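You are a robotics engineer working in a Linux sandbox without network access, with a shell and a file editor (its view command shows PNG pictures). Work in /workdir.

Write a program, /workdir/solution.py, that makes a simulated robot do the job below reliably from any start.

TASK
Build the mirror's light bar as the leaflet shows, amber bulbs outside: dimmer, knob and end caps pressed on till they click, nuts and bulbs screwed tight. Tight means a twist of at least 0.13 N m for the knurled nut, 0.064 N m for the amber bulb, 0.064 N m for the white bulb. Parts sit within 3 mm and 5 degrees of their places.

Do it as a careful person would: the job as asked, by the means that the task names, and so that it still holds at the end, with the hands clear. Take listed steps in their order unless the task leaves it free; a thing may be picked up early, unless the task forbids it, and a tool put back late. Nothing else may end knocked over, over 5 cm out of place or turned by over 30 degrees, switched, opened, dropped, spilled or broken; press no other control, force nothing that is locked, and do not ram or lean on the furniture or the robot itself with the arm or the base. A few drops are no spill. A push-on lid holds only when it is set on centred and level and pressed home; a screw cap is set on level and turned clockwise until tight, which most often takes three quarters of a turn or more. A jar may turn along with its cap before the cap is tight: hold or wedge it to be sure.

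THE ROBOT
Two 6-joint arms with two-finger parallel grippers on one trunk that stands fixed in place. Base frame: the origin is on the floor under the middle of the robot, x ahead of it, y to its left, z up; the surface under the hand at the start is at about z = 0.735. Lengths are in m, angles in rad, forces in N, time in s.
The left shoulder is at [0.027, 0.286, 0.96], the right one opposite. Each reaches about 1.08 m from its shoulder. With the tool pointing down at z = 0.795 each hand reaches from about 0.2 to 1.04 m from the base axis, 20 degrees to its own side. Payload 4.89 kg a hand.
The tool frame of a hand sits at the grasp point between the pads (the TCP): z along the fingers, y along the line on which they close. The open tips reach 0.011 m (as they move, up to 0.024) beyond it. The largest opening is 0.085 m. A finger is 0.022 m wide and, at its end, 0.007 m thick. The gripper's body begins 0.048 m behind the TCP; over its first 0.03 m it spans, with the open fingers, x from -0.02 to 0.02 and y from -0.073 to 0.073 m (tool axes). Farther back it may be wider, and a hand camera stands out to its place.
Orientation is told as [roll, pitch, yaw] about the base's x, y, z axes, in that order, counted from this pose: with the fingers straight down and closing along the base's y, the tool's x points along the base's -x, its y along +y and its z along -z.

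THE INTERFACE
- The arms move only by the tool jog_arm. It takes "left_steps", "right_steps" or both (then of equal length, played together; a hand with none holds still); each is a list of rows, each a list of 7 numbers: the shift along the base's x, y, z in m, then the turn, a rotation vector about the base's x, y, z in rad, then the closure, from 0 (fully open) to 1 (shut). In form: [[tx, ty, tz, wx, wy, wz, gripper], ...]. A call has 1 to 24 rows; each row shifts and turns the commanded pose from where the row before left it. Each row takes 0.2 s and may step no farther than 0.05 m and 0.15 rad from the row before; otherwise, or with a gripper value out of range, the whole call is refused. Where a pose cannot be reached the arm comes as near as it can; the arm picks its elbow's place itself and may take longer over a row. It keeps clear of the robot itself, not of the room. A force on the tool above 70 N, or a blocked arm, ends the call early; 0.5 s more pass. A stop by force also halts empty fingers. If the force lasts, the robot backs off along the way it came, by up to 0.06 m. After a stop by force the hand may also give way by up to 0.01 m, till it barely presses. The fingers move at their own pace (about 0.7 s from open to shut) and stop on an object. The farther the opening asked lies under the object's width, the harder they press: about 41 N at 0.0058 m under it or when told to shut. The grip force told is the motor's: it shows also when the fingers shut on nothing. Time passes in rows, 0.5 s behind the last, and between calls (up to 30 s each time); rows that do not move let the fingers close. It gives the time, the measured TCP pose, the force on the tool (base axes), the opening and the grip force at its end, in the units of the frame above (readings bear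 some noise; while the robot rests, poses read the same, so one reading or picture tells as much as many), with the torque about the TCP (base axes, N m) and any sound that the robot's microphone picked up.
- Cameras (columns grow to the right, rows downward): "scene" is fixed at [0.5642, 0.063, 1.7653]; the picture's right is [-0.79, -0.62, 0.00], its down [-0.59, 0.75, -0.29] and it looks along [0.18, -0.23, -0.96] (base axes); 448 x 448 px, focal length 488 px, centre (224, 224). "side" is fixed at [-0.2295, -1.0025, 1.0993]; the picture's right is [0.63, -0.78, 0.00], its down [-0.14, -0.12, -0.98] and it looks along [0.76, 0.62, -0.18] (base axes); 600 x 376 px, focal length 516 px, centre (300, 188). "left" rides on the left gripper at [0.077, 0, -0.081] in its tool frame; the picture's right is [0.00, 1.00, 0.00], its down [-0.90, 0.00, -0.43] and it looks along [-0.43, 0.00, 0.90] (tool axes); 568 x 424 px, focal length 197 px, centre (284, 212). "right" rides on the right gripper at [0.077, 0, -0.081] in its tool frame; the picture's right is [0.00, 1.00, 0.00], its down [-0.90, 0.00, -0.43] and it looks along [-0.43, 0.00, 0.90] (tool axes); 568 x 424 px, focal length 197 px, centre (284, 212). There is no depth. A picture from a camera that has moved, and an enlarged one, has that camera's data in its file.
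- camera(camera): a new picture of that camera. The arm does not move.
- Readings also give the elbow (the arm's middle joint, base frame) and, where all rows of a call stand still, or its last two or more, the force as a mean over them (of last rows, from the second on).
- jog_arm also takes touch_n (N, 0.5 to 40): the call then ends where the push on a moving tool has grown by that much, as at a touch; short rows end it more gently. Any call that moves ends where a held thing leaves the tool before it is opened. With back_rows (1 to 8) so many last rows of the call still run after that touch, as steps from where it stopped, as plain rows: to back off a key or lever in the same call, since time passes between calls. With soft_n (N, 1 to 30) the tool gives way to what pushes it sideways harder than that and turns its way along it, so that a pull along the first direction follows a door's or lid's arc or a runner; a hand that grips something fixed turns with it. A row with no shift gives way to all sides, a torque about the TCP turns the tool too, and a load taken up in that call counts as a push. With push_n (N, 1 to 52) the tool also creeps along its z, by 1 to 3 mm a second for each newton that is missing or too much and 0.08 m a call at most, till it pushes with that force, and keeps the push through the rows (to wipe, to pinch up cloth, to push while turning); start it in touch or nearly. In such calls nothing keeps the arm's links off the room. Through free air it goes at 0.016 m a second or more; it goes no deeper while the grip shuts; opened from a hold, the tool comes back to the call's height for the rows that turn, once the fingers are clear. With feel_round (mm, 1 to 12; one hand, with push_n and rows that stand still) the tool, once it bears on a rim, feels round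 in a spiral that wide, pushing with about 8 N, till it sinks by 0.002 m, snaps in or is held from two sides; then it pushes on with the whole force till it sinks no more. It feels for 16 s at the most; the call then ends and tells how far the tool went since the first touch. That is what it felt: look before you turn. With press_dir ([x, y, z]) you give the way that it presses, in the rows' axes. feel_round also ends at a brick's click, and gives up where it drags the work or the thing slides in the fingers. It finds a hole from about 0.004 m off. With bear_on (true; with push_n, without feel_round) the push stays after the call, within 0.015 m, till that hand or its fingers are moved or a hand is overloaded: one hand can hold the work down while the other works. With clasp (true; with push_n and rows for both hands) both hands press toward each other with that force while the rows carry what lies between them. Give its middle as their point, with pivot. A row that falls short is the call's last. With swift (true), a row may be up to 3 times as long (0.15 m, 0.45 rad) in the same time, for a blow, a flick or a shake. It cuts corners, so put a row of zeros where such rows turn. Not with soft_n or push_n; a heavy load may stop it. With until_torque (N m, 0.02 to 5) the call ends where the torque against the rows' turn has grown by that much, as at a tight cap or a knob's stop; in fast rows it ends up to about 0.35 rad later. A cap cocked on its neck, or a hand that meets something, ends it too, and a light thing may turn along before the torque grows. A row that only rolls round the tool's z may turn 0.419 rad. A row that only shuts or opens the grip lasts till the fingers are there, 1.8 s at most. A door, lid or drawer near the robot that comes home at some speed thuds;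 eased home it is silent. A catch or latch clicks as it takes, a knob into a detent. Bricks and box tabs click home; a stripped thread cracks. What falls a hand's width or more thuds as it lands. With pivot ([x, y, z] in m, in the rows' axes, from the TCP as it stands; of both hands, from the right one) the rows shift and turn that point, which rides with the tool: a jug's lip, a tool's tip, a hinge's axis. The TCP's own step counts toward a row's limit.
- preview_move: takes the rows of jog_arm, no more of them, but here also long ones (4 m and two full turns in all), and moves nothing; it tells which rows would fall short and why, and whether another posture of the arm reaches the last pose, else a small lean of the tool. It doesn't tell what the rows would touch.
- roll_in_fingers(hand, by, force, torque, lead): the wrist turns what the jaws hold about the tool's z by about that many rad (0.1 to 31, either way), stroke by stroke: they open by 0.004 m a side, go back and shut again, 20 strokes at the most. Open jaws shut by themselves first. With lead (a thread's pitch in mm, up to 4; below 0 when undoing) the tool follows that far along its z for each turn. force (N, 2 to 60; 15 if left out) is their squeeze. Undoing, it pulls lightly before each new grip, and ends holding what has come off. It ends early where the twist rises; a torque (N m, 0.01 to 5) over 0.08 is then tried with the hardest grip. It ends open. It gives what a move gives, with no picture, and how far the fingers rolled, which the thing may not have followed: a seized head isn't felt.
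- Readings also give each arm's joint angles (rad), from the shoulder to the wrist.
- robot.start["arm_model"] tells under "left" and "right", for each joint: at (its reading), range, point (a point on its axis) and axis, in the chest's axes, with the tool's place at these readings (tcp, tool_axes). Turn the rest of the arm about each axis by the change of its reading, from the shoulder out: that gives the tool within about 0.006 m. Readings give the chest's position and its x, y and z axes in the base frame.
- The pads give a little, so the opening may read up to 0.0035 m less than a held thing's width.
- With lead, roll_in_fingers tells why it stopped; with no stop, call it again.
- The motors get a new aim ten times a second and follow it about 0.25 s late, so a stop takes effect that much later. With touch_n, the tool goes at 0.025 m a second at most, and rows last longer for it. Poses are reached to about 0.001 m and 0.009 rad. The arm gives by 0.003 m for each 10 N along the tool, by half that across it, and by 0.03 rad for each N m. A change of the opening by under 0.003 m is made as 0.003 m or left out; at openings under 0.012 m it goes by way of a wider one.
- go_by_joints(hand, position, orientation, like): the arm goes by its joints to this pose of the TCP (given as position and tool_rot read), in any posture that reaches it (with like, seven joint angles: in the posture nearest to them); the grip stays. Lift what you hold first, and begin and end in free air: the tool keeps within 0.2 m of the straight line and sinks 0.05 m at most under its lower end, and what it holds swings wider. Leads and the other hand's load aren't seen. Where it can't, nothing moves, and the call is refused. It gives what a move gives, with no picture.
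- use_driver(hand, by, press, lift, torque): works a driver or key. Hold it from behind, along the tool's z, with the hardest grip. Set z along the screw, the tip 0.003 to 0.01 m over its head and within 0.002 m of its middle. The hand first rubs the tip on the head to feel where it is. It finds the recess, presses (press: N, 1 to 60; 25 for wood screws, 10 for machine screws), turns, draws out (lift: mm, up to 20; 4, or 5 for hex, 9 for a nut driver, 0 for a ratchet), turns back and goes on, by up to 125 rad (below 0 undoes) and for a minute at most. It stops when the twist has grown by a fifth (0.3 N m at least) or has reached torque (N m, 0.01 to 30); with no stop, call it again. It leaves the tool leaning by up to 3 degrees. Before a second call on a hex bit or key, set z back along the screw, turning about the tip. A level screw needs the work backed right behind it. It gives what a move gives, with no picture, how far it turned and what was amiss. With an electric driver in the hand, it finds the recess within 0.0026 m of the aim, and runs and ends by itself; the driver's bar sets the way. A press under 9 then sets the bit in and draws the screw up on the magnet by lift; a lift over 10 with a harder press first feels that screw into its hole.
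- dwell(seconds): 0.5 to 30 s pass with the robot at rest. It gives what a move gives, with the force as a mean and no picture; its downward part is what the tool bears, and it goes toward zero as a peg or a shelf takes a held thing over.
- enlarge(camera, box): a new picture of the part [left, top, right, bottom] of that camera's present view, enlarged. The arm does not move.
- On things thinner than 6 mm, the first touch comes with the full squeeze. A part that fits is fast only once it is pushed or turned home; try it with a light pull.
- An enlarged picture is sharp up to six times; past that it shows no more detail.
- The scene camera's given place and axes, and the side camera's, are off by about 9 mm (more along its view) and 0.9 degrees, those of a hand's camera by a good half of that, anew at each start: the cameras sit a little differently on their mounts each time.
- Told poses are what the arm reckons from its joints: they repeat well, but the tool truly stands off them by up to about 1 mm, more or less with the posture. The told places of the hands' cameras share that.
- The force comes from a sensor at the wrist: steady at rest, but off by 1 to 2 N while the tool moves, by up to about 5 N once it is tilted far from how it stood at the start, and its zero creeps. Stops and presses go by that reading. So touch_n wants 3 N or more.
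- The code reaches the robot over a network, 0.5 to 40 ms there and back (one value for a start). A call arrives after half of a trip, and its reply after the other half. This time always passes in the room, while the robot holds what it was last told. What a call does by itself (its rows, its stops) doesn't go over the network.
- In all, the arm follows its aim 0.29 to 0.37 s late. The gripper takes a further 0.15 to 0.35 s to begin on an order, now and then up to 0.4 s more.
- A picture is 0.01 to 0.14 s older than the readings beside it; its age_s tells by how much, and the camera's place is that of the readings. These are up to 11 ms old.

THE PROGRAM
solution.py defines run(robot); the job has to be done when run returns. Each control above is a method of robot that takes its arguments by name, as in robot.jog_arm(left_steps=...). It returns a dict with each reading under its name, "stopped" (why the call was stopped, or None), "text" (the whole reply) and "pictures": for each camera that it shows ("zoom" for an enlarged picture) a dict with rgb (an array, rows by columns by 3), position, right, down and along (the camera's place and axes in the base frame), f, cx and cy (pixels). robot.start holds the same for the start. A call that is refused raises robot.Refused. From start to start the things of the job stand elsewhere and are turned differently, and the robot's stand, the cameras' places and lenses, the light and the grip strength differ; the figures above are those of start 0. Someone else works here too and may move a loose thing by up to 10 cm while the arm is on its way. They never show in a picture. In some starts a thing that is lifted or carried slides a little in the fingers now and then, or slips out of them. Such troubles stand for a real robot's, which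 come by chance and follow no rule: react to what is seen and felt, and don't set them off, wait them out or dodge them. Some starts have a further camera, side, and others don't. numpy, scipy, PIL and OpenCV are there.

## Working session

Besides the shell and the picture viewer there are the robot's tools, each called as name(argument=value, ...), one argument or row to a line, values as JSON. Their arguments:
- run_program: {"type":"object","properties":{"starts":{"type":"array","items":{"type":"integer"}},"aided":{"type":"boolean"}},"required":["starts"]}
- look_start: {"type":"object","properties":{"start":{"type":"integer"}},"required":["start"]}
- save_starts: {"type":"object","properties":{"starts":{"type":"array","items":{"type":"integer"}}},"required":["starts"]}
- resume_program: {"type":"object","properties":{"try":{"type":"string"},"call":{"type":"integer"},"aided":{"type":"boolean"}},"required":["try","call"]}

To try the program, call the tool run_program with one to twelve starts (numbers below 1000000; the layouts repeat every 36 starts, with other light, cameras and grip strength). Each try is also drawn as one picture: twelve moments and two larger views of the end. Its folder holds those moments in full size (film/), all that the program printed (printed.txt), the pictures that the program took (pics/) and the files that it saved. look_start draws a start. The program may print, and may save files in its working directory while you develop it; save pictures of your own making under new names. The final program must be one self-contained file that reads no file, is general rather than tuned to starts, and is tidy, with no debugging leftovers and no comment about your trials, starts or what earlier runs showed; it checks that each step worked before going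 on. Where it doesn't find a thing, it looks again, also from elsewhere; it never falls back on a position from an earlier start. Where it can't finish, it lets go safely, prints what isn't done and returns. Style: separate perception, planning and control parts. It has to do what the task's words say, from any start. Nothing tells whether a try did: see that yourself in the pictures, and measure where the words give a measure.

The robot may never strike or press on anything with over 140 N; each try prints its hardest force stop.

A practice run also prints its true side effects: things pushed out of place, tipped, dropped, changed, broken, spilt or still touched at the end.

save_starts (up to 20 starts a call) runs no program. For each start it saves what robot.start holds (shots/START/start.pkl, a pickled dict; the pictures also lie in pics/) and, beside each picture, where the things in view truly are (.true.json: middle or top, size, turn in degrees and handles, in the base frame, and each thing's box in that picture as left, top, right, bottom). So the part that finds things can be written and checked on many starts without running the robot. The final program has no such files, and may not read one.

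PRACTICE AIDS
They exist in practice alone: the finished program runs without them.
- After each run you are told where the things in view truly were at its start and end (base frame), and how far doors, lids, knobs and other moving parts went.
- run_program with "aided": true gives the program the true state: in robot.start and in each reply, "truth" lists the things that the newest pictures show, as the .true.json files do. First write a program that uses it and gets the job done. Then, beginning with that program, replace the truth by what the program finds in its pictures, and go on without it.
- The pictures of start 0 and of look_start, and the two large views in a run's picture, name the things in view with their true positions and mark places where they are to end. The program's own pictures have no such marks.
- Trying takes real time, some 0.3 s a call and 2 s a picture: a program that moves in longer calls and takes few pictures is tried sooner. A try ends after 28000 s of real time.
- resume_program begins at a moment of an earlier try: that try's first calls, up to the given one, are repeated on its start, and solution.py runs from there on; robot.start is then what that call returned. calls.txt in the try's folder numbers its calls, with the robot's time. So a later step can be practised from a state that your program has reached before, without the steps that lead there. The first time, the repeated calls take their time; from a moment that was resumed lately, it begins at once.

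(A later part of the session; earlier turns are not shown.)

run_program(
  starts=[80,106,107,123,124,128],
)

```text
start 80: the program ran to its end; ended at 1931 s after 616 calls; force stops 0; side effects: none; picture: runs/051_start80/film.png
truly, at the start (base frame, m): lamp rail middle [0.805, -0.21, 0.77], turned -90.0 degrees; steel cover middle [0.918, -0.201, 0.748], turned -88.0 degrees; brass rosette middle [0.647, -0.014, 0.74], turned -101.0 degrees; lamp sleeve middle [0.651, -0.36, 0.746], turned 10.0 degrees; brass rosette middle [0.734, -0.03, 0.74], turned -83.0 degrees; lamp sleeve middle [0.642, -0.533, 0.746], turned -99.0 degrees; brass rosette middle [0.645, -0.282, 0.74], turned 12.0 degrees; lamp sleeve middle [0.973, -0.502, 0.746], turned -15.0 degrees; brass rosette middle [0.725, -0.225, 0.74], turned -162.0 degrees; lamp sleeve middle [0.712, -0.372, 0.746], turned 41.0 degrees; dimmer module middle [0.632, -0.173, 0.75], turned 114.0 degrees; knurled nut middle [0.692, -0.156, 0.743], turned -92.0 degrees; end cap middle [0.99, -0.002, 0.743], turned -1.0 degrees; knurled nut middle [0.984, -0.342, 0.743], turned 141.0 degrees; end cap middle [0.703, -0.462, 0.743], turned -73.0 degrees; dimmer knob middle [0.836, -0.485, 0.743], turned -105.0 degrees
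truly, at the end (base frame, m): lamp rail middle [0.804, -0.215, 0.77], turned -90.0 degrees; steel cover middle [0.804, -0.214, 0.763], turned -90.0 degrees; brass rosette middle [0.803, -0.072, 0.781], turned 17.0 degrees; lamp sleeve middle [0.804, -0.072, 0.797], turned 23.0 degrees; brass rosette middle [0.804, -0.167, 0.781], turned -7.0 degrees; lamp sleeve middle [0.804, -0.358, 0.797], turned -140.0 degrees; brass rosette middle [0.805, -0.357, 0.781], turned -138.0 degrees; lamp sleeve middle [0.804, -0.263, 0.797], turned -35.0 degrees; brass rosette middle [0.804, -0.263, 0.781], turned -123.0 degrees; lamp sleeve middle [0.804, -0.168, 0.797], turned 174.0 degrees; dimmer module middle [0.804, -0.215, 0.77], turned 90.0 degrees; knurled nut middle [0.804, -0.31, 0.784], turned -126.0 degrees; end cap middle [0.804, -0.018, 0.764], turned -90.0 degrees; knurled nut middle [0.804, -0.12, 0.784], turned 138.0 degrees; end cap middle [0.804, -0.413, 0.764], turned 90.0 degrees; dimmer knob middle [0.804, -0.215, 0.787], turned -17.0 degrees
Setback: the nut is not where it was.
The light bar is built.

start 106: the program ran to its end; ended at 1852 s after 564 calls; force stops 0; side effects: none; picture: runs/051_start106/film.png
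truly, at the start (base frame, m): lamp rail middle [0.789, -0.288, 0.77], turned -91.0 degrees; steel cover middle [0.87, -0.26, 0.748], turned -90.0 degrees; brass rosette middle [0.59, -0.057, 0.74], turned 67.0 degrees; lamp sleeve middle [0.621, -0.5, 0.746], turned -7.0 degrees; brass rosette middle [0.589, -0.24, 0.74], turned 138.0 degrees; lamp sleeve middle [0.64, -0.434, 0.746], turned -2.0 degrees; brass rosette middle [0.686, -0.185, 0.74], turned 78.0 degrees; lamp sleeve middle [0.591, -0.613, 0.746], turned 131.0 degrees; brass rosette middle [0.708, -0.401, 0.74], turned -158.0 degrees; lamp sleeve middle [0.872, -0.589, 0.746], turned 52.0 degrees; dimmer module middle [0.701, -0.533, 0.75], turned 4.0 degrees; knurled nut middle [0.602, -0.366, 0.743], turned -24.0 degrees; end cap middle [0.955, 0.007, 0.743], turned 136.0 degrees; knurled nut middle [0.727, -0.471, 0.743], turned -94.0 degrees; end cap middle [0.943, -0.52, 0.743], turned -18.0 degrees; dimmer knob middle [0.936, -0.364, 0.743], turned -40.0 degrees
truly, at the end (base frame, m): lamp rail middle [0.788, -0.291, 0.77], turned -92.0 degrees; steel cover middle [0.789, -0.291, 0.763], turned -91.0 degrees; brass rosette middle [0.792, -0.148, 0.781], turned -159.0 degrees; lamp sleeve middle [0.789, -0.242, 0.797], turned 34.0 degrees; brass rosette middle [0.786, -0.338, 0.781], turned 23.0 degrees; lamp sleeve middle [0.792, -0.148, 0.797], turned 70.0 degrees; brass rosette middle [0.789, -0.243, 0.781], turned 62.0 degrees; lamp sleeve middle [0.784, -0.433, 0.797], turned 144.0 degrees; brass rosette middle [0.783, -0.433, 0.781], turned 96.0 degrees; lamp sleeve middle [0.787, -0.338, 0.797], turned 67.0 degrees; dimmer module middle [0.788, -0.291, 0.77], turned 88.0 degrees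; knurled nut middle [0.79, -0.196, 0.784], turned 60.0 degrees; end cap middle [0.793, -0.093, 0.764], turned -92.0 degrees; knurled nut middle [0.785, -0.386, 0.784], turned 173.0 degrees; end cap middle [0.783, -0.488, 0.764], turned 89.0 degrees; dimmer knob middle [0.788, -0.291, 0.787], turned 57.0 degrees
The light bar is built.

start 107: the program ran to its end; ended at 1805 s after 552 calls; force stops 0; side effects: none; picture: runs/051_start107/film.png
truly, at the start (base frame, m): lamp rail middle [0.743, -0.162, 0.77], turned -80.0 degrees; steel cover middle [0.917, -0.214, 0.748], turned -96.0 degrees; brass rosette middle [0.599, 0.015, 0.74], turned -60.0 degrees; lamp sleeve middle [0.64, -0.267, 0.746], turned 93.0 degrees; brass rosette middle [0.627, -0.09, 0.74], turned -33.0 degrees; lamp sleeve middle [0.79, -0.447, 0.746], turned -52.0 degrees; brass rosette middle [0.631, -0.166, 0.74], turned -88.0 degrees; lamp sleeve middle [0.849, -0.543, 0.746], turned -179.0 degrees; brass rosette middle [0.595, -0.443, 0.74], turned -95.0 degrees; lamp sleeve middle [0.949, -0.484, 0.746], turned 168.0 degrees; dimmer module middle [0.666, -0.439, 0.75], turned 159.0 degrees; knurled nut middle [0.599, -0.537, 0.743], turned 40.0 degrees; end cap middle [0.889, 0.013, 0.749], turned -116.0 degrees; knurled nut middle [0.572, -0.349, 0.743], turned 100.0 degrees; end cap middle [0.853, -0.455, 0.743], turned 4.0 degrees; dimmer knob middle [0.678, -0.551, 0.743], turned -34.0 degrees
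truly, at the end (base frame, m): lamp rail middle [0.742, -0.166, 0.77], turned -80.0 degrees; steel cover middle [0.741, -0.166, 0.763], turned -80.0 degrees; brass rosette middle [0.717, -0.026, 0.781], turned -20.0 degrees; lamp sleeve middle [0.717, -0.027, 0.797], turned -168.0 degrees; brass rosette middle [0.733, -0.12, 0.781], turned -68.0 degrees; lamp sleeve middle [0.734, -0.119, 0.797], turned -10.0 degrees; brass rosette middle [0.75, -0.213, 0.781], turned 157.0 degrees; lamp sleeve middle [0.766, -0.306, 0.797], turned -95.0 degrees; brass rosette middle [0.766, -0.307, 0.781], turned 63.0 degrees; lamp sleeve middle [0.75, -0.213, 0.797], turned -124.0 degrees; dimmer module middle [0.742, -0.166, 0.77], turned 100.0 degrees; knurled nut middle [0.758, -0.26, 0.784], turned 80.0 degrees; end cap middle [0.707, 0.028, 0.764], turned -80.0 degrees; knurled nut middle [0.725, -0.073, 0.784], turned 128.0 degrees; end cap middle [0.776, -0.361, 0.764], turned 100.0 degrees; dimmer knob middle [0.742, -0.166, 0.787], turned -20.0 degrees
The light bar is built.

start 123: the program ran to its end; ended at 2068 s after 668 calls; force stops 0; side effects: none; picture: runs/051_start123/film.png
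truly, at the start (base frame, m): lamp rail middle [0.85, -0.168, 0.77], turned -91.0 degrees; steel cover middle [1.011, -0.171, 0.748], turned -95.0 degrees; brass rosette middle [0.665, 0.197, 0.74], turned 88.0 degrees; lamp sleeve middle [0.722, -0.288, 0.746], turned 29.0 degrees; brass rosette middle [0.726, -0.024, 0.74], turned -151.0 degrees; lamp sleeve middle [0.76, -0.419, 0.746], turned 99.0 degrees; brass rosette middle [0.691, -0.119, 0.74], turned -84.0 degrees; lamp sleeve middle [1.005, -0.488, 0.746], turned 116.0 degrees; brass rosette middle [0.758, -0.133, 0.74], turned 81.0 degrees; lamp sleeve middle [0.864, -0.482, 0.746], turned 141.0 degrees; dimmer module middle [0.713, -0.504, 0.75], turned 171.0 degrees; knurled nut middle [0.68, -0.234, 0.743], turned -17.0 degrees; end cap middle [0.907, 0.185, 0.743], turned 91.0 degrees; knurled nut middle [0.917, -0.187, 0.743], turned 0.0 degrees; end cap middle [0.955, -0.396, 0.743], turned -88.0 degrees; dimmer knob middle [0.782, -0.288, 0.743], turned -68.0 degrees
truly, at the end (base frame, m): lamp rail middle [0.848, -0.169, 0.77], turned -91.0 degrees; steel cover middle [0.849, -0.169, 0.763], turned -91.0 degrees; brass rosette middle [0.851, -0.027, 0.781], turned 88.0 degrees; lamp sleeve middle [0.852, -0.026, 0.797], turned 15.0 degrees; brass rosette middle [0.849, -0.121, 0.781], turned -140.0 degrees; lamp sleeve middle [0.849, -0.121, 0.797], turned 142.0 degrees; brass rosette middle [0.846, -0.216, 0.781], turned -59.0 degrees; lamp sleeve middle [0.845, -0.311, 0.797], turned -173.0 degrees; brass rosette middle [0.845, -0.311, 0.781], turned 80.0 degrees; lamp sleeve middle [0.847, -0.216, 0.797], turned 174.0 degrees; dimmer module middle [0.848, -0.169, 0.77], turned 89.0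 degrees; knurled nut middle [0.846, -0.264, 0.784], turned -100.0 degrees; end cap middle [0.853, 0.029, 0.764], turned 89.0 degrees; knurled nut middle [0.85, -0.074, 0.784], turned -1.0 degrees; end cap middle [0.843, -0.366, 0.764], turned -91.0 degrees; dimmer knob middle [0.848, -0.169, 0.787], turned 28.0 degrees
Setback: the cap is not where it was.
The light bar is built.

start 124: the program ran to its end; ended at 1960 s after 625 calls; force stops 0; side effects: none; picture: runs/051_start124/film.png
truly, at the start (base frame, m): lamp rail middle [0.855, -0.06, 0.77], turned -90.0 degrees; steel cover middle [1.041, -0.092, 0.748], turned 91.0 degrees; brass rosette middle [0.667, 0.143, 0.74], turned -10.0 degrees; lamp sleeve middle [0.852, -0.333, 0.746], turned -44.0 degrees; brass rosette middle [0.719, -0.179, 0.74], turned -11.0 degrees; lamp sleeve middle [0.704, -0.4, 0.746], turned -139.0 degrees; brass rosette middle [0.776, -0.011, 0.74], turned 102.0 degrees; lamp sleeve middle [0.956, -0.365, 0.746], turned -19.0 degrees; brass rosette middle [0.675, -0.031, 0.74], turned -100.0 degrees; lamp sleeve middle [0.966, -0.205, 0.746], turned 15.0 degrees; dimmer module middle [0.705, -0.276, 0.75], turned -78.0 degrees; knurled nut middle [0.791, -0.188, 0.743], turned 8.0 degrees; end cap middle [0.663, 0.273, 0.743], turned -162.0 degrees; knurled nut middle [0.775, -0.315, 0.743], turned 97.0 degrees; end cap middle [0.926, -0.284, 0.743], turned 7.0 degrees; dimmer knob middle [0.948, -0.076, 0.743], turned 165.0 degrees
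truly, at the end (base frame, m): lamp rail middle [0.856, -0.061, 0.77], turned -90.0 degrees; steel cover middle [0.856, -0.062, 0.763], turned 90.0 degrees; brass rosette middle [0.856, 0.082, 0.781], turned -115.0 degrees; lamp sleeve middle [0.856, -0.014, 0.797], turned -11.0 degrees; brass rosette middle [0.855, -0.203, 0.781], turned -141.0 degrees; lamp sleeve middle [0.856, -0.203, 0.797], turned -135.0 degrees; brass rosette middle [0.856, -0.014, 0.781], turned 1.0 degrees; lamp sleeve middle [0.855, -0.109, 0.797], turned 28.0 degrees; brass rosette middle [0.856, -0.109, 0.781], turned 131.0 degrees; lamp sleeve middle [0.856, 0.081, 0.797], turned 161.0 degrees; dimmer module middle [0.856, -0.061, 0.77], turned -90.0 degrees; knurled nut middle [0.856, 0.034, 0.784], turned -143.0 degrees; end cap middle [0.856, 0.137, 0.764], turned -90.0 degrees; knurled nut middle [0.856, -0.156, 0.784], turned 81.0 degrees; end cap middle [0.856, -0.258, 0.764], turned -90.0 degrees; dimmer knob middle [0.856, -0.061, 0.787], turned 103.0 degrees
The light bar is built.

start 128: the program ran to its end; ended at 1864 s after 561 calls; force stops 0; side effects: none; picture: runs/051_start128/film.png
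truly, at the start (base frame, m): lamp rail middle [0.723, -0.203, 0.77], turned -94.0 degrees; steel cover middle [0.841, -0.173, 0.748], turned -91.0 degrees; brass rosette middle [0.573, 0.062, 0.74], turned -151.0 degrees; lamp sleeve middle [0.537, -0.408, 0.746], turned -56.0 degrees; brass rosette middle [0.573, -0.267, 0.74], turned -79.0 degrees; lamp sleeve middle [0.631, -0.331, 0.746], turned -90.0 degrees; brass rosette middle [0.537, -0.177, 0.74], turned -157.0 degrees; lamp sleeve middle [0.619, -0.422, 0.746], turned -83.0 degrees; brass rosette middle [0.614, -0.145, 0.74], turned -126.0 degrees; lamp sleeve middle [0.693, -0.469, 0.746], turned -103.0 degrees; dimmer module middle [0.934, -0.514, 0.75], turned 157.0 degrees; knurled nut middle [0.535, -0.545, 0.743], turned -138.0 degrees; end cap middle [0.74, 0.211, 0.743], turned 8.0 degrees; knurled nut middle [0.503, -0.288, 0.743], turned -163.0 degrees; end cap middle [0.843, -0.42, 0.743], turned -94.0 degrees; dimmer knob middle [0.56, -0.327, 0.743], turned -151.0 degrees
truly, at the end (base frame, m): lamp rail middle [0.725, -0.202, 0.77], turned -94.0 degrees; steel cover middle [0.725, -0.202, 0.763], turned -93.0 degrees; brass rosette middle [0.734, -0.059, 0.781], turned -172.0 degrees; lamp sleeve middle [0.728, -0.154, 0.797], turned -48.0 degrees; brass rosette middle [0.715, -0.343, 0.781], turned -123.0 degrees; lamp sleeve middle [0.734, -0.059, 0.797], turned 12.0 degrees; brass rosette middle [0.721, -0.249, 0.781], turned 60.0 degrees; lamp sleeve middle [0.722, -0.249, 0.797], turned -106.0 degrees; brass rosette middle [0.727, -0.154, 0.781], turned 5.0 degrees; lamp sleeve middle [0.715, -0.344, 0.797], turned 106.0 degrees; dimmer module middle [0.725, -0.202, 0.77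], turned 86.0 degrees; knurled nut middle [0.719, -0.296, 0.784], turned -149.0 degrees; end cap middle [0.738, -0.004, 0.764], turned -94.0 degrees; knurled nut middle [0.731, -0.107, 0.784], turned 51.0 degrees; end cap middle [0.712, -0.399, 0.764], turned 86.0 degrees; dimmer knob middle [0.725, -0.202, 0.787], turned 71.0 degrees
The light bar is built.
```

```bash
cd /workdir && python3 tmp/ends.py 051 && cat tmp/ends.py | head -30
```

```text
(640, 400) ['80', '106', '107', '123', '124', '128']
import sys,glob
from PIL import Image
ds=sorted(glob.glob(f'/workdir/runs/{sys.argv[1]}_start*'),key=lambda d:int(d.split('start')[1]))
ims=[Image.open(sorted(glob.glob(d+'/film/*.png'))[-1]).convert('RGB') for d in ds]; print(ims[0].size,[d.split('start')[1] for d in ds])
w,h=ims[0].size; o=Image.new('RGB',(w*3,h*((len(ims)+2)//3)))
for k,i in enumerate(ims): o.paste(i,(k%3*w,k//3*h))
o.thumbnail((1400,1400)); o.save('/workdir/tmp/g1.png')
```

View /workdir/tmp/g1.png

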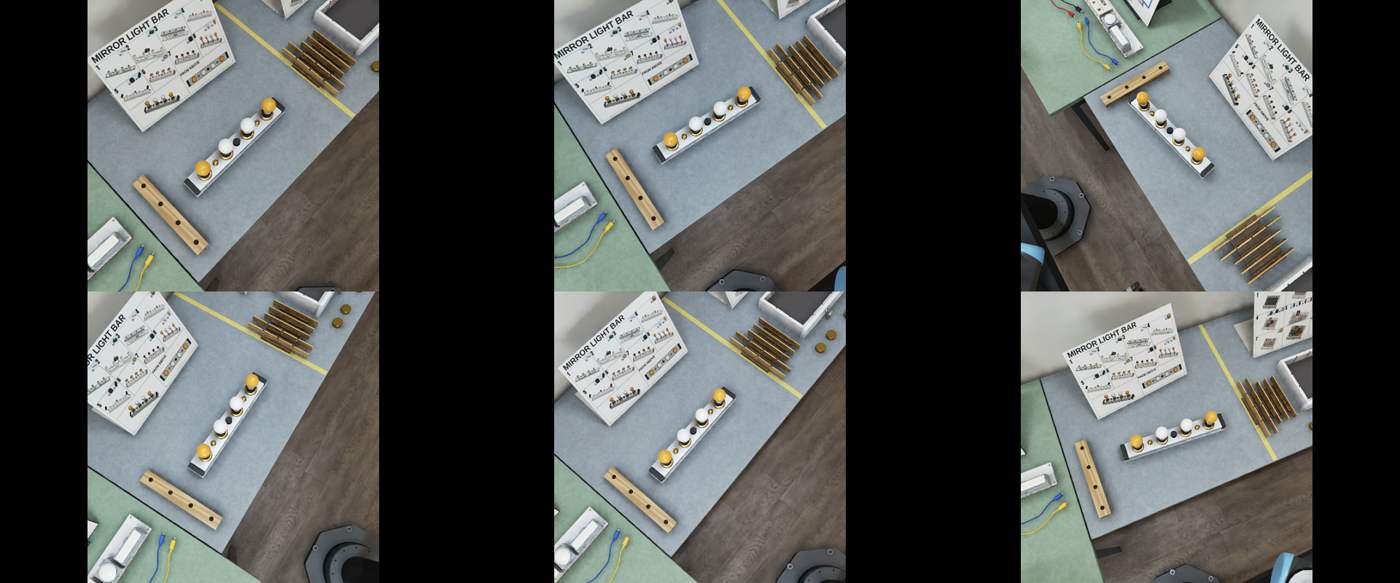

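run_program(
  starts=[72,73,74,75,76,77],
)

```text
start 72: the program ran to its end; ended at 2127 s after 679 calls; force stops 0; side effects: none; picture: runs/052_start72/film.png
truly, at the start (base frame, m): lamp rail middle [0.805, -0.26, 0.77], turned -90.0 degrees; steel cover middle [0.92, -0.298, 0.748], turned -92.0 degrees; brass rosette middle [0.637, -0.137, 0.74], turned 7.0 degrees; lamp sleeve middle [0.703, -0.562, 0.746], turned 63.0 degrees; brass rosette middle [0.721, -0.115, 0.74], turned 135.0 degrees; lamp sleeve middle [0.764, -0.551, 0.746], turned -94.0 degrees; brass rosette middle [0.618, -0.38, 0.74], turned -166.0 degrees; lamp sleeve middle [0.898, -0.526, 0.746], turned -148.0 degrees; brass rosette middle [0.699, -0.307, 0.74], turned 88.0 degrees; lamp sleeve middle [0.971, -0.539, 0.746], turned 34.0 degrees; dimmer module middle [0.653, -0.228, 0.75], turned 168.0 degrees; knurled nut middle [0.731, -0.502, 0.743], turned 33.0 degrees; end cap middle [0.656, -0.049, 0.743], turned 87.0 degrees; knurled nut middle [0.666, -0.485, 0.743], turned 22.0 degrees; end cap middle [0.61, -0.459, 0.743], turned -178.0 degrees; dimmer knob middle [0.698, -0.427, 0.743], turned 48.0 degrees
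truly, at the end (base frame, m): lamp rail middle [0.806, -0.259, 0.77], turned -90.0 degrees; steel cover middle [0.807, -0.259, 0.763], turned -90.0 degrees; brass rosette middle [0.806, -0.212, 0.781], turned 22.0 degrees; lamp sleeve middle [0.806, -0.402, 0.797], turned 0.0 degrees; brass rosette middle [0.807, -0.117, 0.781], turned -104.0 degrees; lamp sleeve middle [0.806, -0.306, 0.797], turned -37.0 degrees; brass rosette middle [0.806, -0.401, 0.781], turned -32.0 degrees; lamp sleeve middle [0.806, -0.117, 0.797], turned 16.0 degrees; brass rosette middle [0.806, -0.307, 0.781], turned 73.0 degrees; lamp sleeve middle [0.806, -0.212, 0.797], turned 149.0 degrees; dimmer module middle [0.807, -0.259, 0.77], turned 90.0 degrees; knurled nut middle [0.806, -0.354, 0.784], turned -59.0 degrees; end cap middle [0.807, -0.062, 0.764], turned -91.0 degrees; knurled nut middle [0.807, -0.164, 0.784], turned 55.0 degrees; end cap middle [0.806, -0.457, 0.764], turned 90.0 degrees; dimmer knob middle [0.807, -0.259, 0.787], turned 63.0 degrees
Setback: the cap is not where it was.
Setback: the rosette is not between the fingers.
Setback: the amber bulb is not between the fingers.
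The light bar is built.

start 73: the program ran to its end; ended at 2027 s after 617 calls; force stops 0; side effects: none; picture: runs/052_start73/film.png
truly, at the start (base frame, m): lamp rail middle [0.805, -0.16, 0.77], turned -90.0 degrees; steel cover middle [0.9, -0.252, 0.748], turned 88.0 degrees; brass rosette middle [0.731, 0.051, 0.74], turned -100.0 degrees; lamp sleeve middle [0.62, -0.548, 0.746], turned 131.0 degrees; brass rosette middle [0.602, 0.036, 0.74], turned -55.0 degrees; lamp sleeve middle [0.999, -0.471, 0.746], turned 159.0 degrees; brass rosette middle [0.728, -0.112, 0.74], turned -154.0 degrees; lamp sleeve middle [0.642, -0.415, 0.746], turned 78.0 degrees; brass rosette middle [0.639, -0.181, 0.74], turned 140.0 degrees; lamp sleeve middle [0.719, -0.285, 0.746], turned -61.0 degrees; dimmer module middle [0.734, -0.026, 0.75], turned 76.0 degrees; knurled nut middle [0.7, -0.19, 0.743], turned 116.0 degrees; end cap middle [1.036, 0.102, 0.743], turned -170.0 degrees; knurled nut middle [0.702, -0.419, 0.743], turned -114.0 degrees; end cap middle [0.708, -0.493, 0.743], turned -67.0 degrees; dimmer knob middle [0.783, -0.425, 0.743], turned -163.0 degrees
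truly, at the end (base frame, m): lamp rail middle [0.805, -0.158, 0.77], turned -90.0 degrees; steel cover middle [0.805, -0.158, 0.763], turned 90.0 degrees; brass rosette middle [0.806, -0.015, 0.781], turned 35.0 degrees; lamp sleeve middle [0.804, -0.301, 0.797], turned 100.0 degrees; brass rosette middle [0.806, -0.111, 0.781], turned -67.0 degrees; lamp sleeve middle [0.805, -0.206, 0.797], turned 98.0 degrees; brass rosette middle [0.805, -0.206, 0.781], turned 140.0 degrees; lamp sleeve middle [0.805, -0.111, 0.797], turned 32.0 degrees; brass rosette middle [0.803, -0.301, 0.781], turned 168.0 degrees; lamp sleeve middle [0.806, -0.016, 0.797], turned 30.0 degrees; dimmer module middle [0.806, -0.158, 0.77], turned -91.0 degrees; knurled nut middle [0.806, -0.063, 0.784], turned 41.0 degrees; end cap middle [0.804, -0.356, 0.764], turned 90.0 degrees; knurled nut middle [0.805, -0.253, 0.784], turned 170.0 degrees; end cap middle [0.807, 0.039, 0.764], turned 89.0 degrees; dimmer knob middle [0.806, -0.158, 0.787], turned -61.0 degrees
Setback: the rosette is not between the fingers.
The light bar is built.

start 74: the program ran to its end; ended at 1734 s after 511 calls; force stops 0; side effects: none; picture: runs/052_start74/film.png
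truly, at the start (base frame, m): lamp rail middle [0.767, -0.169, 0.77], turned -86.0 degrees; steel cover middle [0.895, -0.15, 0.748], turned -92.0 degrees; brass rosette middle [0.616, 0.065, 0.74], turned -92.0 degrees; lamp sleeve middle [0.589, -0.174, 0.746], turned -135.0 degrees; brass rosette middle [0.632, -0.017, 0.74], turned -95.0 degrees; lamp sleeve middle [0.682, -0.289, 0.746], turned -50.0 degrees; brass rosette middle [0.655, -0.112, 0.74], turned 85.0 degrees; lamp sleeve middle [0.81, -0.469, 0.746], turned 155.0 degrees; brass rosette middle [0.584, -0.099, 0.74], turned -3.0 degrees; lamp sleeve middle [1.015, -0.424, 0.746], turned -17.0 degrees; dimmer module middle [0.67, -0.446, 0.75], turned -176.0 degrees; knurled nut middle [0.689, -0.186, 0.743], turned 14.0 degrees; end cap middle [0.871, 0.077, 0.749], turned -87.0 degrees; knurled nut middle [0.615, -0.341, 0.743], turned 169.0 degrees; end cap middle [0.864, -0.388, 0.743], turned -177.0 degrees; dimmer knob middle [0.639, -0.386, 0.743], turned -81.0 degrees
truly, at the end (base frame, m): lamp rail middle [0.766, -0.169, 0.77], turned -86.0 degrees; steel cover middle [0.766, -0.169, 0.763], turned -86.0 degrees; brass rosette middle [0.755, -0.027, 0.781], turned 123.0 degrees; lamp sleeve middle [0.755, -0.027, 0.797], turned -70.0 degrees; brass rosette middle [0.762, -0.122, 0.781], turned -47.0 degrees; lamp sleeve middle [0.762, -0.122, 0.797], turned -29.0 degrees; brass rosette middle [0.776, -0.311, 0.781], turned -76.0 degrees; lamp sleeve middle [0.775, -0.311, 0.797], turned -110.0 degrees; brass rosette middle [0.769, -0.216, 0.781], turned -68.0 degrees; lamp sleeve middle [0.769, -0.216, 0.797], turned -42.0 degrees; dimmer module middle [0.766, -0.169, 0.77], turned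 -86.0 degrees; knurled nut middle [0.759, -0.074, 0.784], turned 11.0 degrees; end cap middle [0.752, 0.028, 0.764], turned -86.0 degrees; knurled nut middle [0.772, -0.264, 0.784], turned 168.0 degrees; end cap middle [0.78, -0.366, 0.764], turned 94.0 degrees; dimmer knob middle [0.766, -0.169, 0.787], turned -148.0 degrees
The light bar is built.

start 75: the program ran to its end; ended at 1697 s after 539 calls; force stops 0; side effects: none; picture: runs/052_start75/film.png
truly, at the start (base frame, m): lamp rail middle [0.734, -0.289, 0.77], turned -89.0 degrees; steel cover middle [0.818, -0.294, 0.748], turned -91.0 degrees; brass rosette middle [0.55, -0.087, 0.74], turned -107.0 degrees; lamp sleeve middle [0.554, -0.522, 0.746], turned -117.0 degrees; brass rosette middle [0.639, -0.035, 0.74], turned 61.0 degrees; lamp sleeve middle [0.651, -0.535, 0.746], turned 72.0 degrees; brass rosette middle [0.529, -0.217, 0.74], turned 9.0 degrees; lamp sleeve middle [0.928, -0.601, 0.746], turned -39.0 degrees; brass rosette middle [0.6, -0.438, 0.74], turned -99.0 degrees; lamp sleeve middle [0.889, -0.297, 0.746], turned -114.0 degrees; dimmer module middle [0.652, -0.354, 0.75], turned 112.0 degrees; knurled nut middle [0.81, -0.538, 0.743], turned 46.0 degrees; end cap middle [0.816, -0.042, 0.749], turned -65.0 degrees; knurled nut middle [0.668, -0.176, 0.743], turned 163.0 degrees; end cap middle [0.727, -0.568, 0.743], turned 175.0 degrees; dimmer knob middle [0.58, -0.28, 0.743], turned -152.0 degrees
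truly, at the end (base frame, m): lamp rail middle [0.733, -0.291, 0.77], turned -90.0 degrees; steel cover middle [0.732, -0.29, 0.763], turned -90.0 degrees; brass rosette middle [0.733, -0.243, 0.781], turned -2.0 degrees; lamp sleeve middle [0.733, -0.242, 0.797], turned 32.0 degrees; brass rosette middle [0.732, -0.148, 0.781], turned -73.0 degrees; lamp sleeve middle [0.733, -0.338, 0.797], turned 12.0 degrees; brass rosette middle [0.733, -0.338, 0.781], turned 115.0 degrees; lamp sleeve middle [0.734, -0.433, 0.797], turned 21.0 degrees; brass rosette middle [0.733, -0.433, 0.781], turned -27.0 degrees; lamp sleeve middle [0.732, -0.148, 0.797], turned -98.0 degrees; dimmer module middle [0.733, -0.291, 0.77], turned -90.0 degrees; knurled nut middle [0.734, -0.386, 0.784], turned 69.0 degrees; end cap middle [0.732, -0.093, 0.764], turned 90.0 degrees; knurled nut middle [0.733, -0.196, 0.784], turned -121.0 degrees; end cap middle [0.734, -0.488, 0.764], turned 90.0 degrees; dimmer knob middle [0.734, -0.291, 0.787], turned -62.0 degrees
The light bar is built.

start 76: the program ran to its end; ended at 2527 s after 876 calls; force stops 4, the hardest at 70 N; side effects: none; picture: runs/052_start76/film.png
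truly, at the start (base frame, m): lamp rail middle [0.705, -0.21, 0.77], turned -90.0 degrees; steel cover middle [0.819, -0.21, 0.748], turned -91.0 degrees; brass rosette middle [0.561, 0.017, 0.74], turned -69.0 degrees; lamp sleeve middle [0.637, -0.217, 0.746], turned 86.0 degrees; brass rosette middle [0.493, -0.1, 0.74], turned -59.0 degrees; lamp sleeve middle [0.539, -0.535, 0.746], turned 116.0 degrees; brass rosette middle [0.564, -0.186, 0.74], turned -37.0 degrees; lamp sleeve middle [0.646, -0.536, 0.746], turned 152.0 degrees; brass rosette middle [0.531, -0.275, 0.74], turned 15.0 degrees; lamp sleeve middle [0.695, -0.466, 0.746], turned -82.0 degrees; dimmer module middle [0.852, -0.482, 0.75], turned -26.0 degrees; knurled nut middle [0.552, -0.593, 0.743], turned 105.0 degrees; end cap middle [0.807, 0.01, 0.749], turned -82.0 degrees; knurled nut middle [0.606, -0.386, 0.743], turned -114.0 degrees; end cap middle [0.934, -0.514, 0.743], turned -36.0 degrees; dimmer knob middle [0.571, -0.334, 0.743], turned 10.0 degrees
truly, at the end (base frame, m): lamp rail middle [0.706, -0.21, 0.77], turned -90.0 degrees; steel cover middle [0.706, -0.21, 0.763], turned -91.0 degrees; brass rosette middle [0.707, -0.068, 0.781], turned -158.0 degrees; lamp sleeve middle [0.707, -0.067, 0.797], turned 73.0 degrees; brass rosette middle [0.706, -0.162, 0.781], turned -11.0 degrees; lamp sleeve middle [0.705, -0.257, 0.797], turned -153.0 degrees; brass rosette middle [0.705, -0.257, 0.781], turned -54.0 degrees; lamp sleeve middle [0.705, -0.353, 0.797], turned 179.0 degrees; brass rosette middle [0.705, -0.353, 0.781], turned 29.0 degrees; lamp sleeve middle [0.706, -0.162, 0.797], turned -100.0 degrees; dimmer module middle [0.707, -0.21, 0.77], turned 89.0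 degrees; knurled nut middle [0.705, -0.305, 0.784], turned 49.0 degrees; end cap middle [0.708, -0.013, 0.764], turned -90.0 degrees; knurled nut middle [0.707, -0.115, 0.784], turned 47.0 degrees; end cap middle [0.704, -0.408, 0.764], turned -90.0 degrees; dimmer knob middle [0.707, -0.21, 0.787], turned 102.0 degrees
Setback: the left arm was stopped on its way: stopped in row 20 (left hand): the force on the tool passed its limit at 70 N (the readings are from after the stop); the commanded pose is now the measured one.
Setback: the left arm was stopped on its way: stopped in row 21 (left hand): the force on the tool passed its limit at 70 N (the readings are from after the stop); the commanded pose is now the measured one.
Setback: the left arm was stopped on its way: stopped in row 20 (left hand): the force on the tool passed its limit at 70 N (the readings are from after the stop); the commanded pose is now the measured one.
Setback: the white bulb is not where it was.
Setback: the left arm was stopped on its way: stopped in row 20 (left hand): the force on the tool passed its limit at 70 N (the readings are from after the stop); the commanded pose is now the measured one.
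Setback: no way is found to bring the white bulb at +48 mm.
Setback: the white bulb is not where it was.
Setback: no way is found to bring the white bulb at +48 mm.
Setback: no way is found to bring the white bulb at +48 mm.
Not done: the white bulb at +48 mm.

start 77: the program ran to its end; ended at 1797 s after 552 calls; force stops 0; side effects: none; picture: runs/052_start77/film.png
truly, at the start (base frame, m): lamp rail middle [0.83, -0.265, 0.77], turned -90.0 degrees; steel cover middle [0.922, -0.217, 0.748], turned 89.0 degrees; brass rosette middle [0.682, -0.102, 0.74], turned -73.0 degrees; lamp sleeve middle [1.034, -0.433, 0.746], turned 0.0 degrees; brass rosette middle [0.716, -0.272, 0.74], turned 112.0 degrees; lamp sleeve middle [0.714, -0.489, 0.746], turned -173.0 degrees; brass rosette middle [0.72, -0.179, 0.74], turned 151.0 degrees; lamp sleeve middle [0.605, -0.347, 0.746], turned -129.0 degrees; brass rosette middle [0.695, -0.422, 0.74], turned -21.0 degrees; lamp sleeve middle [0.974, -0.532, 0.746], turned -104.0 degrees; dimmer module middle [0.644, -0.656, 0.75], turned 168.0 degrees; knurled nut middle [0.75, -0.339, 0.743], turned 177.0 degrees; end cap middle [0.992, 0.011, 0.743], turned 166.0 degrees; knurled nut middle [0.713, -0.33, 0.743], turned -98.0 degrees; end cap middle [0.787, -0.528, 0.743], turned -112.0 degrees; dimmer knob middle [0.998, -0.632, 0.743], turned 155.0 degrees
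truly, at the end (base frame, m): lamp rail middle [0.83, -0.268, 0.77], turned -90.0 degrees; steel cover middle [0.83, -0.269, 0.763], turned 90.0 degrees; brass rosette middle [0.831, -0.125, 0.781], turned -73.0 degrees; lamp sleeve middle [0.83, -0.22, 0.797], turned 0.0 degrees; brass rosette middle [0.83, -0.315, 0.781], turned 56.0 degrees; lamp sleeve middle [0.83, -0.315, 0.797], turned 140.0 degrees; brass rosette middle [0.83, -0.22, 0.781], turned 2.0 degrees; lamp sleeve middle [0.83, -0.125, 0.797], turned -8.0 degrees; brass rosette middle [0.829, -0.41, 0.781], turned -22.0 degrees; lamp sleeve middle [0.83, -0.41, 0.797], turned -105.0 degrees; dimmer module middle [0.831, -0.268, 0.77], turned 90.0 degrees; knurled nut middle [0.83, -0.363, 0.784], turned -129.0 degrees; end cap middle [0.831, -0.071, 0.764], turned -90.0 degrees; knurled nut middle [0.831, -0.173, 0.784], turned 5.0 degrees; end cap middle [0.83, -0.466, 0.764], turned 90.0 degrees; dimmer knob middle [0.831, -0.268, 0.787], turned 90.0 degrees
The light bar is built.
```

```bash
cd /workdir && cp solution.py tmp/solution_final_052.py && python3 tmp/ends.py 052 && ls runs/052_start76 && ls runs/052_start76/pics | wc -l && cat runs/052_start76/printed.txt | cut -c1-200 && grep -n -i -E "stopp|force" runs/052_start76/calls.txt | cut -c1-260 | tail -30; wc -l src/*.py
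```

```text
(640, 400) ['72', '73', '74', '75', '76', '77']
calls.txt
film
film.png
pics
printed.txt
solution.py
510
Setback: the left arm was stopped on its way: stopped in row 20 (left hand): the force on the tool passed its limit at 70 N (the readings are from after the stop); the commanded pose is now the measur
Setback: the left arm was stopped on its way: stopped in row 21 (left hand): the force on the tool passed its limit at 70 N (the readings are from after the stop); the commanded pose is now the measur
Setback: the left arm was stopped on its way: stopped in row 20 (left hand): the force on the tool passed its limit at 70 N (the readings are from after the stop); the commanded pose is now the measur
Setback: the white bulb is not where it was.
Setback: the left arm was stopped on its way: stopped in row 20 (left hand): the force on the tool passed its limit at 70 N (the readings are from after the stop); the commanded pose is now the measur
Setback: no way is found to bring the white bulb at +48 mm.
Setback: the white bulb is not where it was.
Setback: no way is found to bring the white bulb at +48 mm.
Setback: no way is found to bring the white bulb at +48 mm.
Not done: the white bulb at +48 mm.
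    95 src/00_base.py
   150 src/10_shapes.py
    99 src/11_kit.py
   225 src/20_view.py
   113 src/22_find.py
   383 src/24_parts.py
    46 src/26_calibrate.py
   104 src/28_scene.py
    91 src/40_arm.py
    95 src/42_space.py
   420 src/44_plan.py
   165 src/60_hand.py
   158 src/70_lookout.py
   188 src/80_fitter.py
    71 src/90_main.py
  2403 total
```

View /workdir/runs/052_start76/film.png

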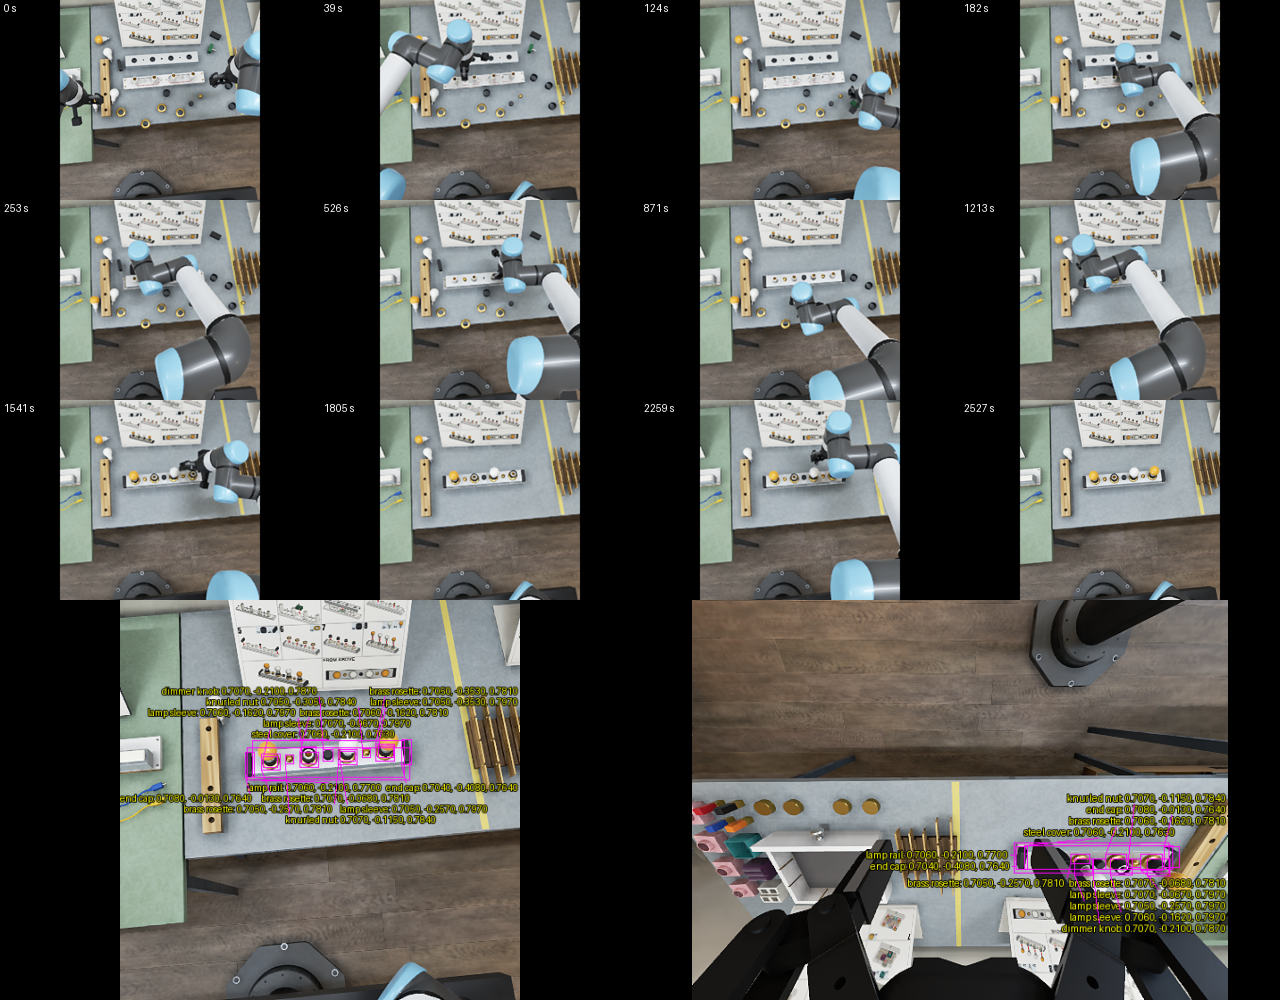

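View /workdir/tmp/g1.png

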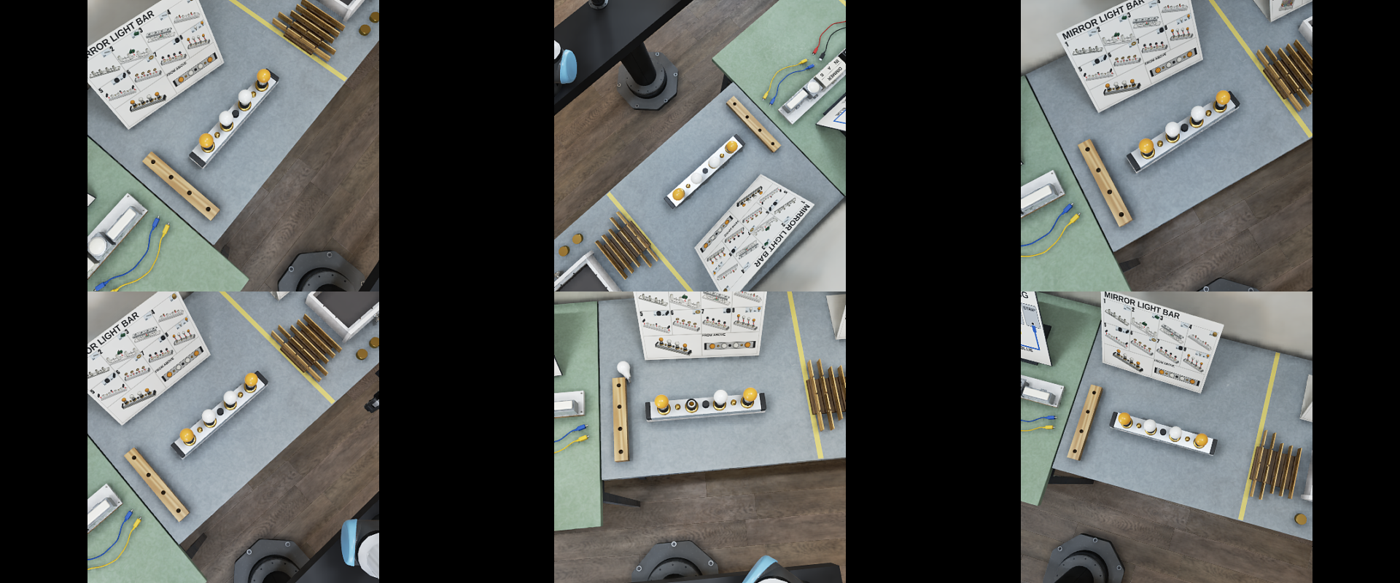

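```bash
cd /workdir && grep -n -i -E "passed|limit|70 N" runs/052_start76/calls.txt | cut -c1-300; head -3 runs/052_start76/calls.txt | cut -c1-300; awk '{ if ($0 ~ /15[4-9][0-9]\.|16[0-9][0-9]\./) print }' runs/052_start76/calls.txt | cut -c1-160 | head -80; cat dev.sh
```

```text
1 4.1 s jog_arm
2 5.9 s jog_arm
3 6.0 s enlarge
509 1541.5 s jog_arm
510 1544.8 s jog_arm
511 1549.5 s jog_arm
512 1551.3 s jog_arm
513 1552.8 s jog_arm
514 1554.7 s jog_arm
515 1559.2 s jog_arm
516 1562.2 s jog_arm
517 1562.2 s enlarge
518 1564.7 s jog_arm
519 1564.8 s enlarge
520 1567.0 s jog_arm
521 1567.1 s enlarge
522 1569.8 s jog_arm
523 1569.8 s enlarge
524 1572.3 s jog_arm
525 1572.3 s enlarge
526 1576.4 s jog_arm
527 1581.9 s jog_arm
528 1582.8 s jog_arm
529 1582.8 s enlarge
530 1585.3 s jog_arm
531 1585.3 s enlarge
532 1587.4 s jog_arm
533 1587.5 s enlarge
534 1589.7 s jog_arm
535 1589.8 s enlarge
536 1592.0 s jog_arm
537 1592.1 s enlarge
538 1596.1 s jog_arm
539 1596.1 s enlarge
540 1599.4 s jog_arm
541 1599.4 s enlarge
542 1602.7 s jog_arm
543 1602.8 s enlarge
544 1606.2 s jog_arm
545 1606.3 s enlarge
546 1611.8 s jog_arm
547 1612.8 s jog_arm
548 1616.5 s jog_arm
549 1616.6 s enlarge
550 1619.9 s jog_arm
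551 1619.9 s enlarge
552 1623.2 s jog_arm
553 1623.2 s enlarge
554 1626.7 s jog_arm
555 1626.7 s enlarge
556 1658.2 s jog_arm
557 1661.6 s jog_arm
558 1666.2 s jog_arm
559 1667.6 s jog_arm
560 1669.3 s jog_arm
561 1671.0 s jog_arm
562 1675.4 s jog_arm
563 1678.7 s jog_arm
564 1678.8 s enlarge
565 1681.3 s jog_arm
566 1681.3 s enlarge
567 1683.6 s jog_arm
568 1683.6 s enlarge
569 1686.3 s jog_arm
570 1686.3 s enlarge
571 1688.8 s jog_arm
572 1688.9 s enlarge
573 1693.2 s jog_arm
574 1698.3 s jog_arm
575 1698.3 s enlarge
#!/bin/bash
# usage: dev.sh [try call] ; env STEPS=n limits the leaflet, MS=most setbacks
cd /workdir; cat src/*.py tmp/trace.py > solution.py
python3 - "$@" >> solution.py <<'PY'
import sys,pickle,zlib,os
if len(sys.argv)>2:
    D=pickle.load(open(f'runs/{sys.argv[1]}/D.pkl','rb')); n=int(sys.argv[2]); st=dict(D['states'][n],n=n,mounts=D['mounts'])
    s=int(sys.argv[1].split('start')[1]); z=pickle.load(open(f'shots/{s%36}/start.pkl','rb')); st['start']={k:z[k] for k in('arm_model','chest position')}
    print(f'RESUME="{zlib.compress(pickle.dumps(st)).hex()}"')
else: print('RESUME=None')
if os.environ.get('STEPS'): print(f'del LEAFLET[{os.environ["STEPS"]}:]')
if os.environ.get('MS'): print(f'MOST_SETBACKS={os.environ["MS"]}')
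PY
python3 -m py_compile solution.py && wc -l solution.py
```

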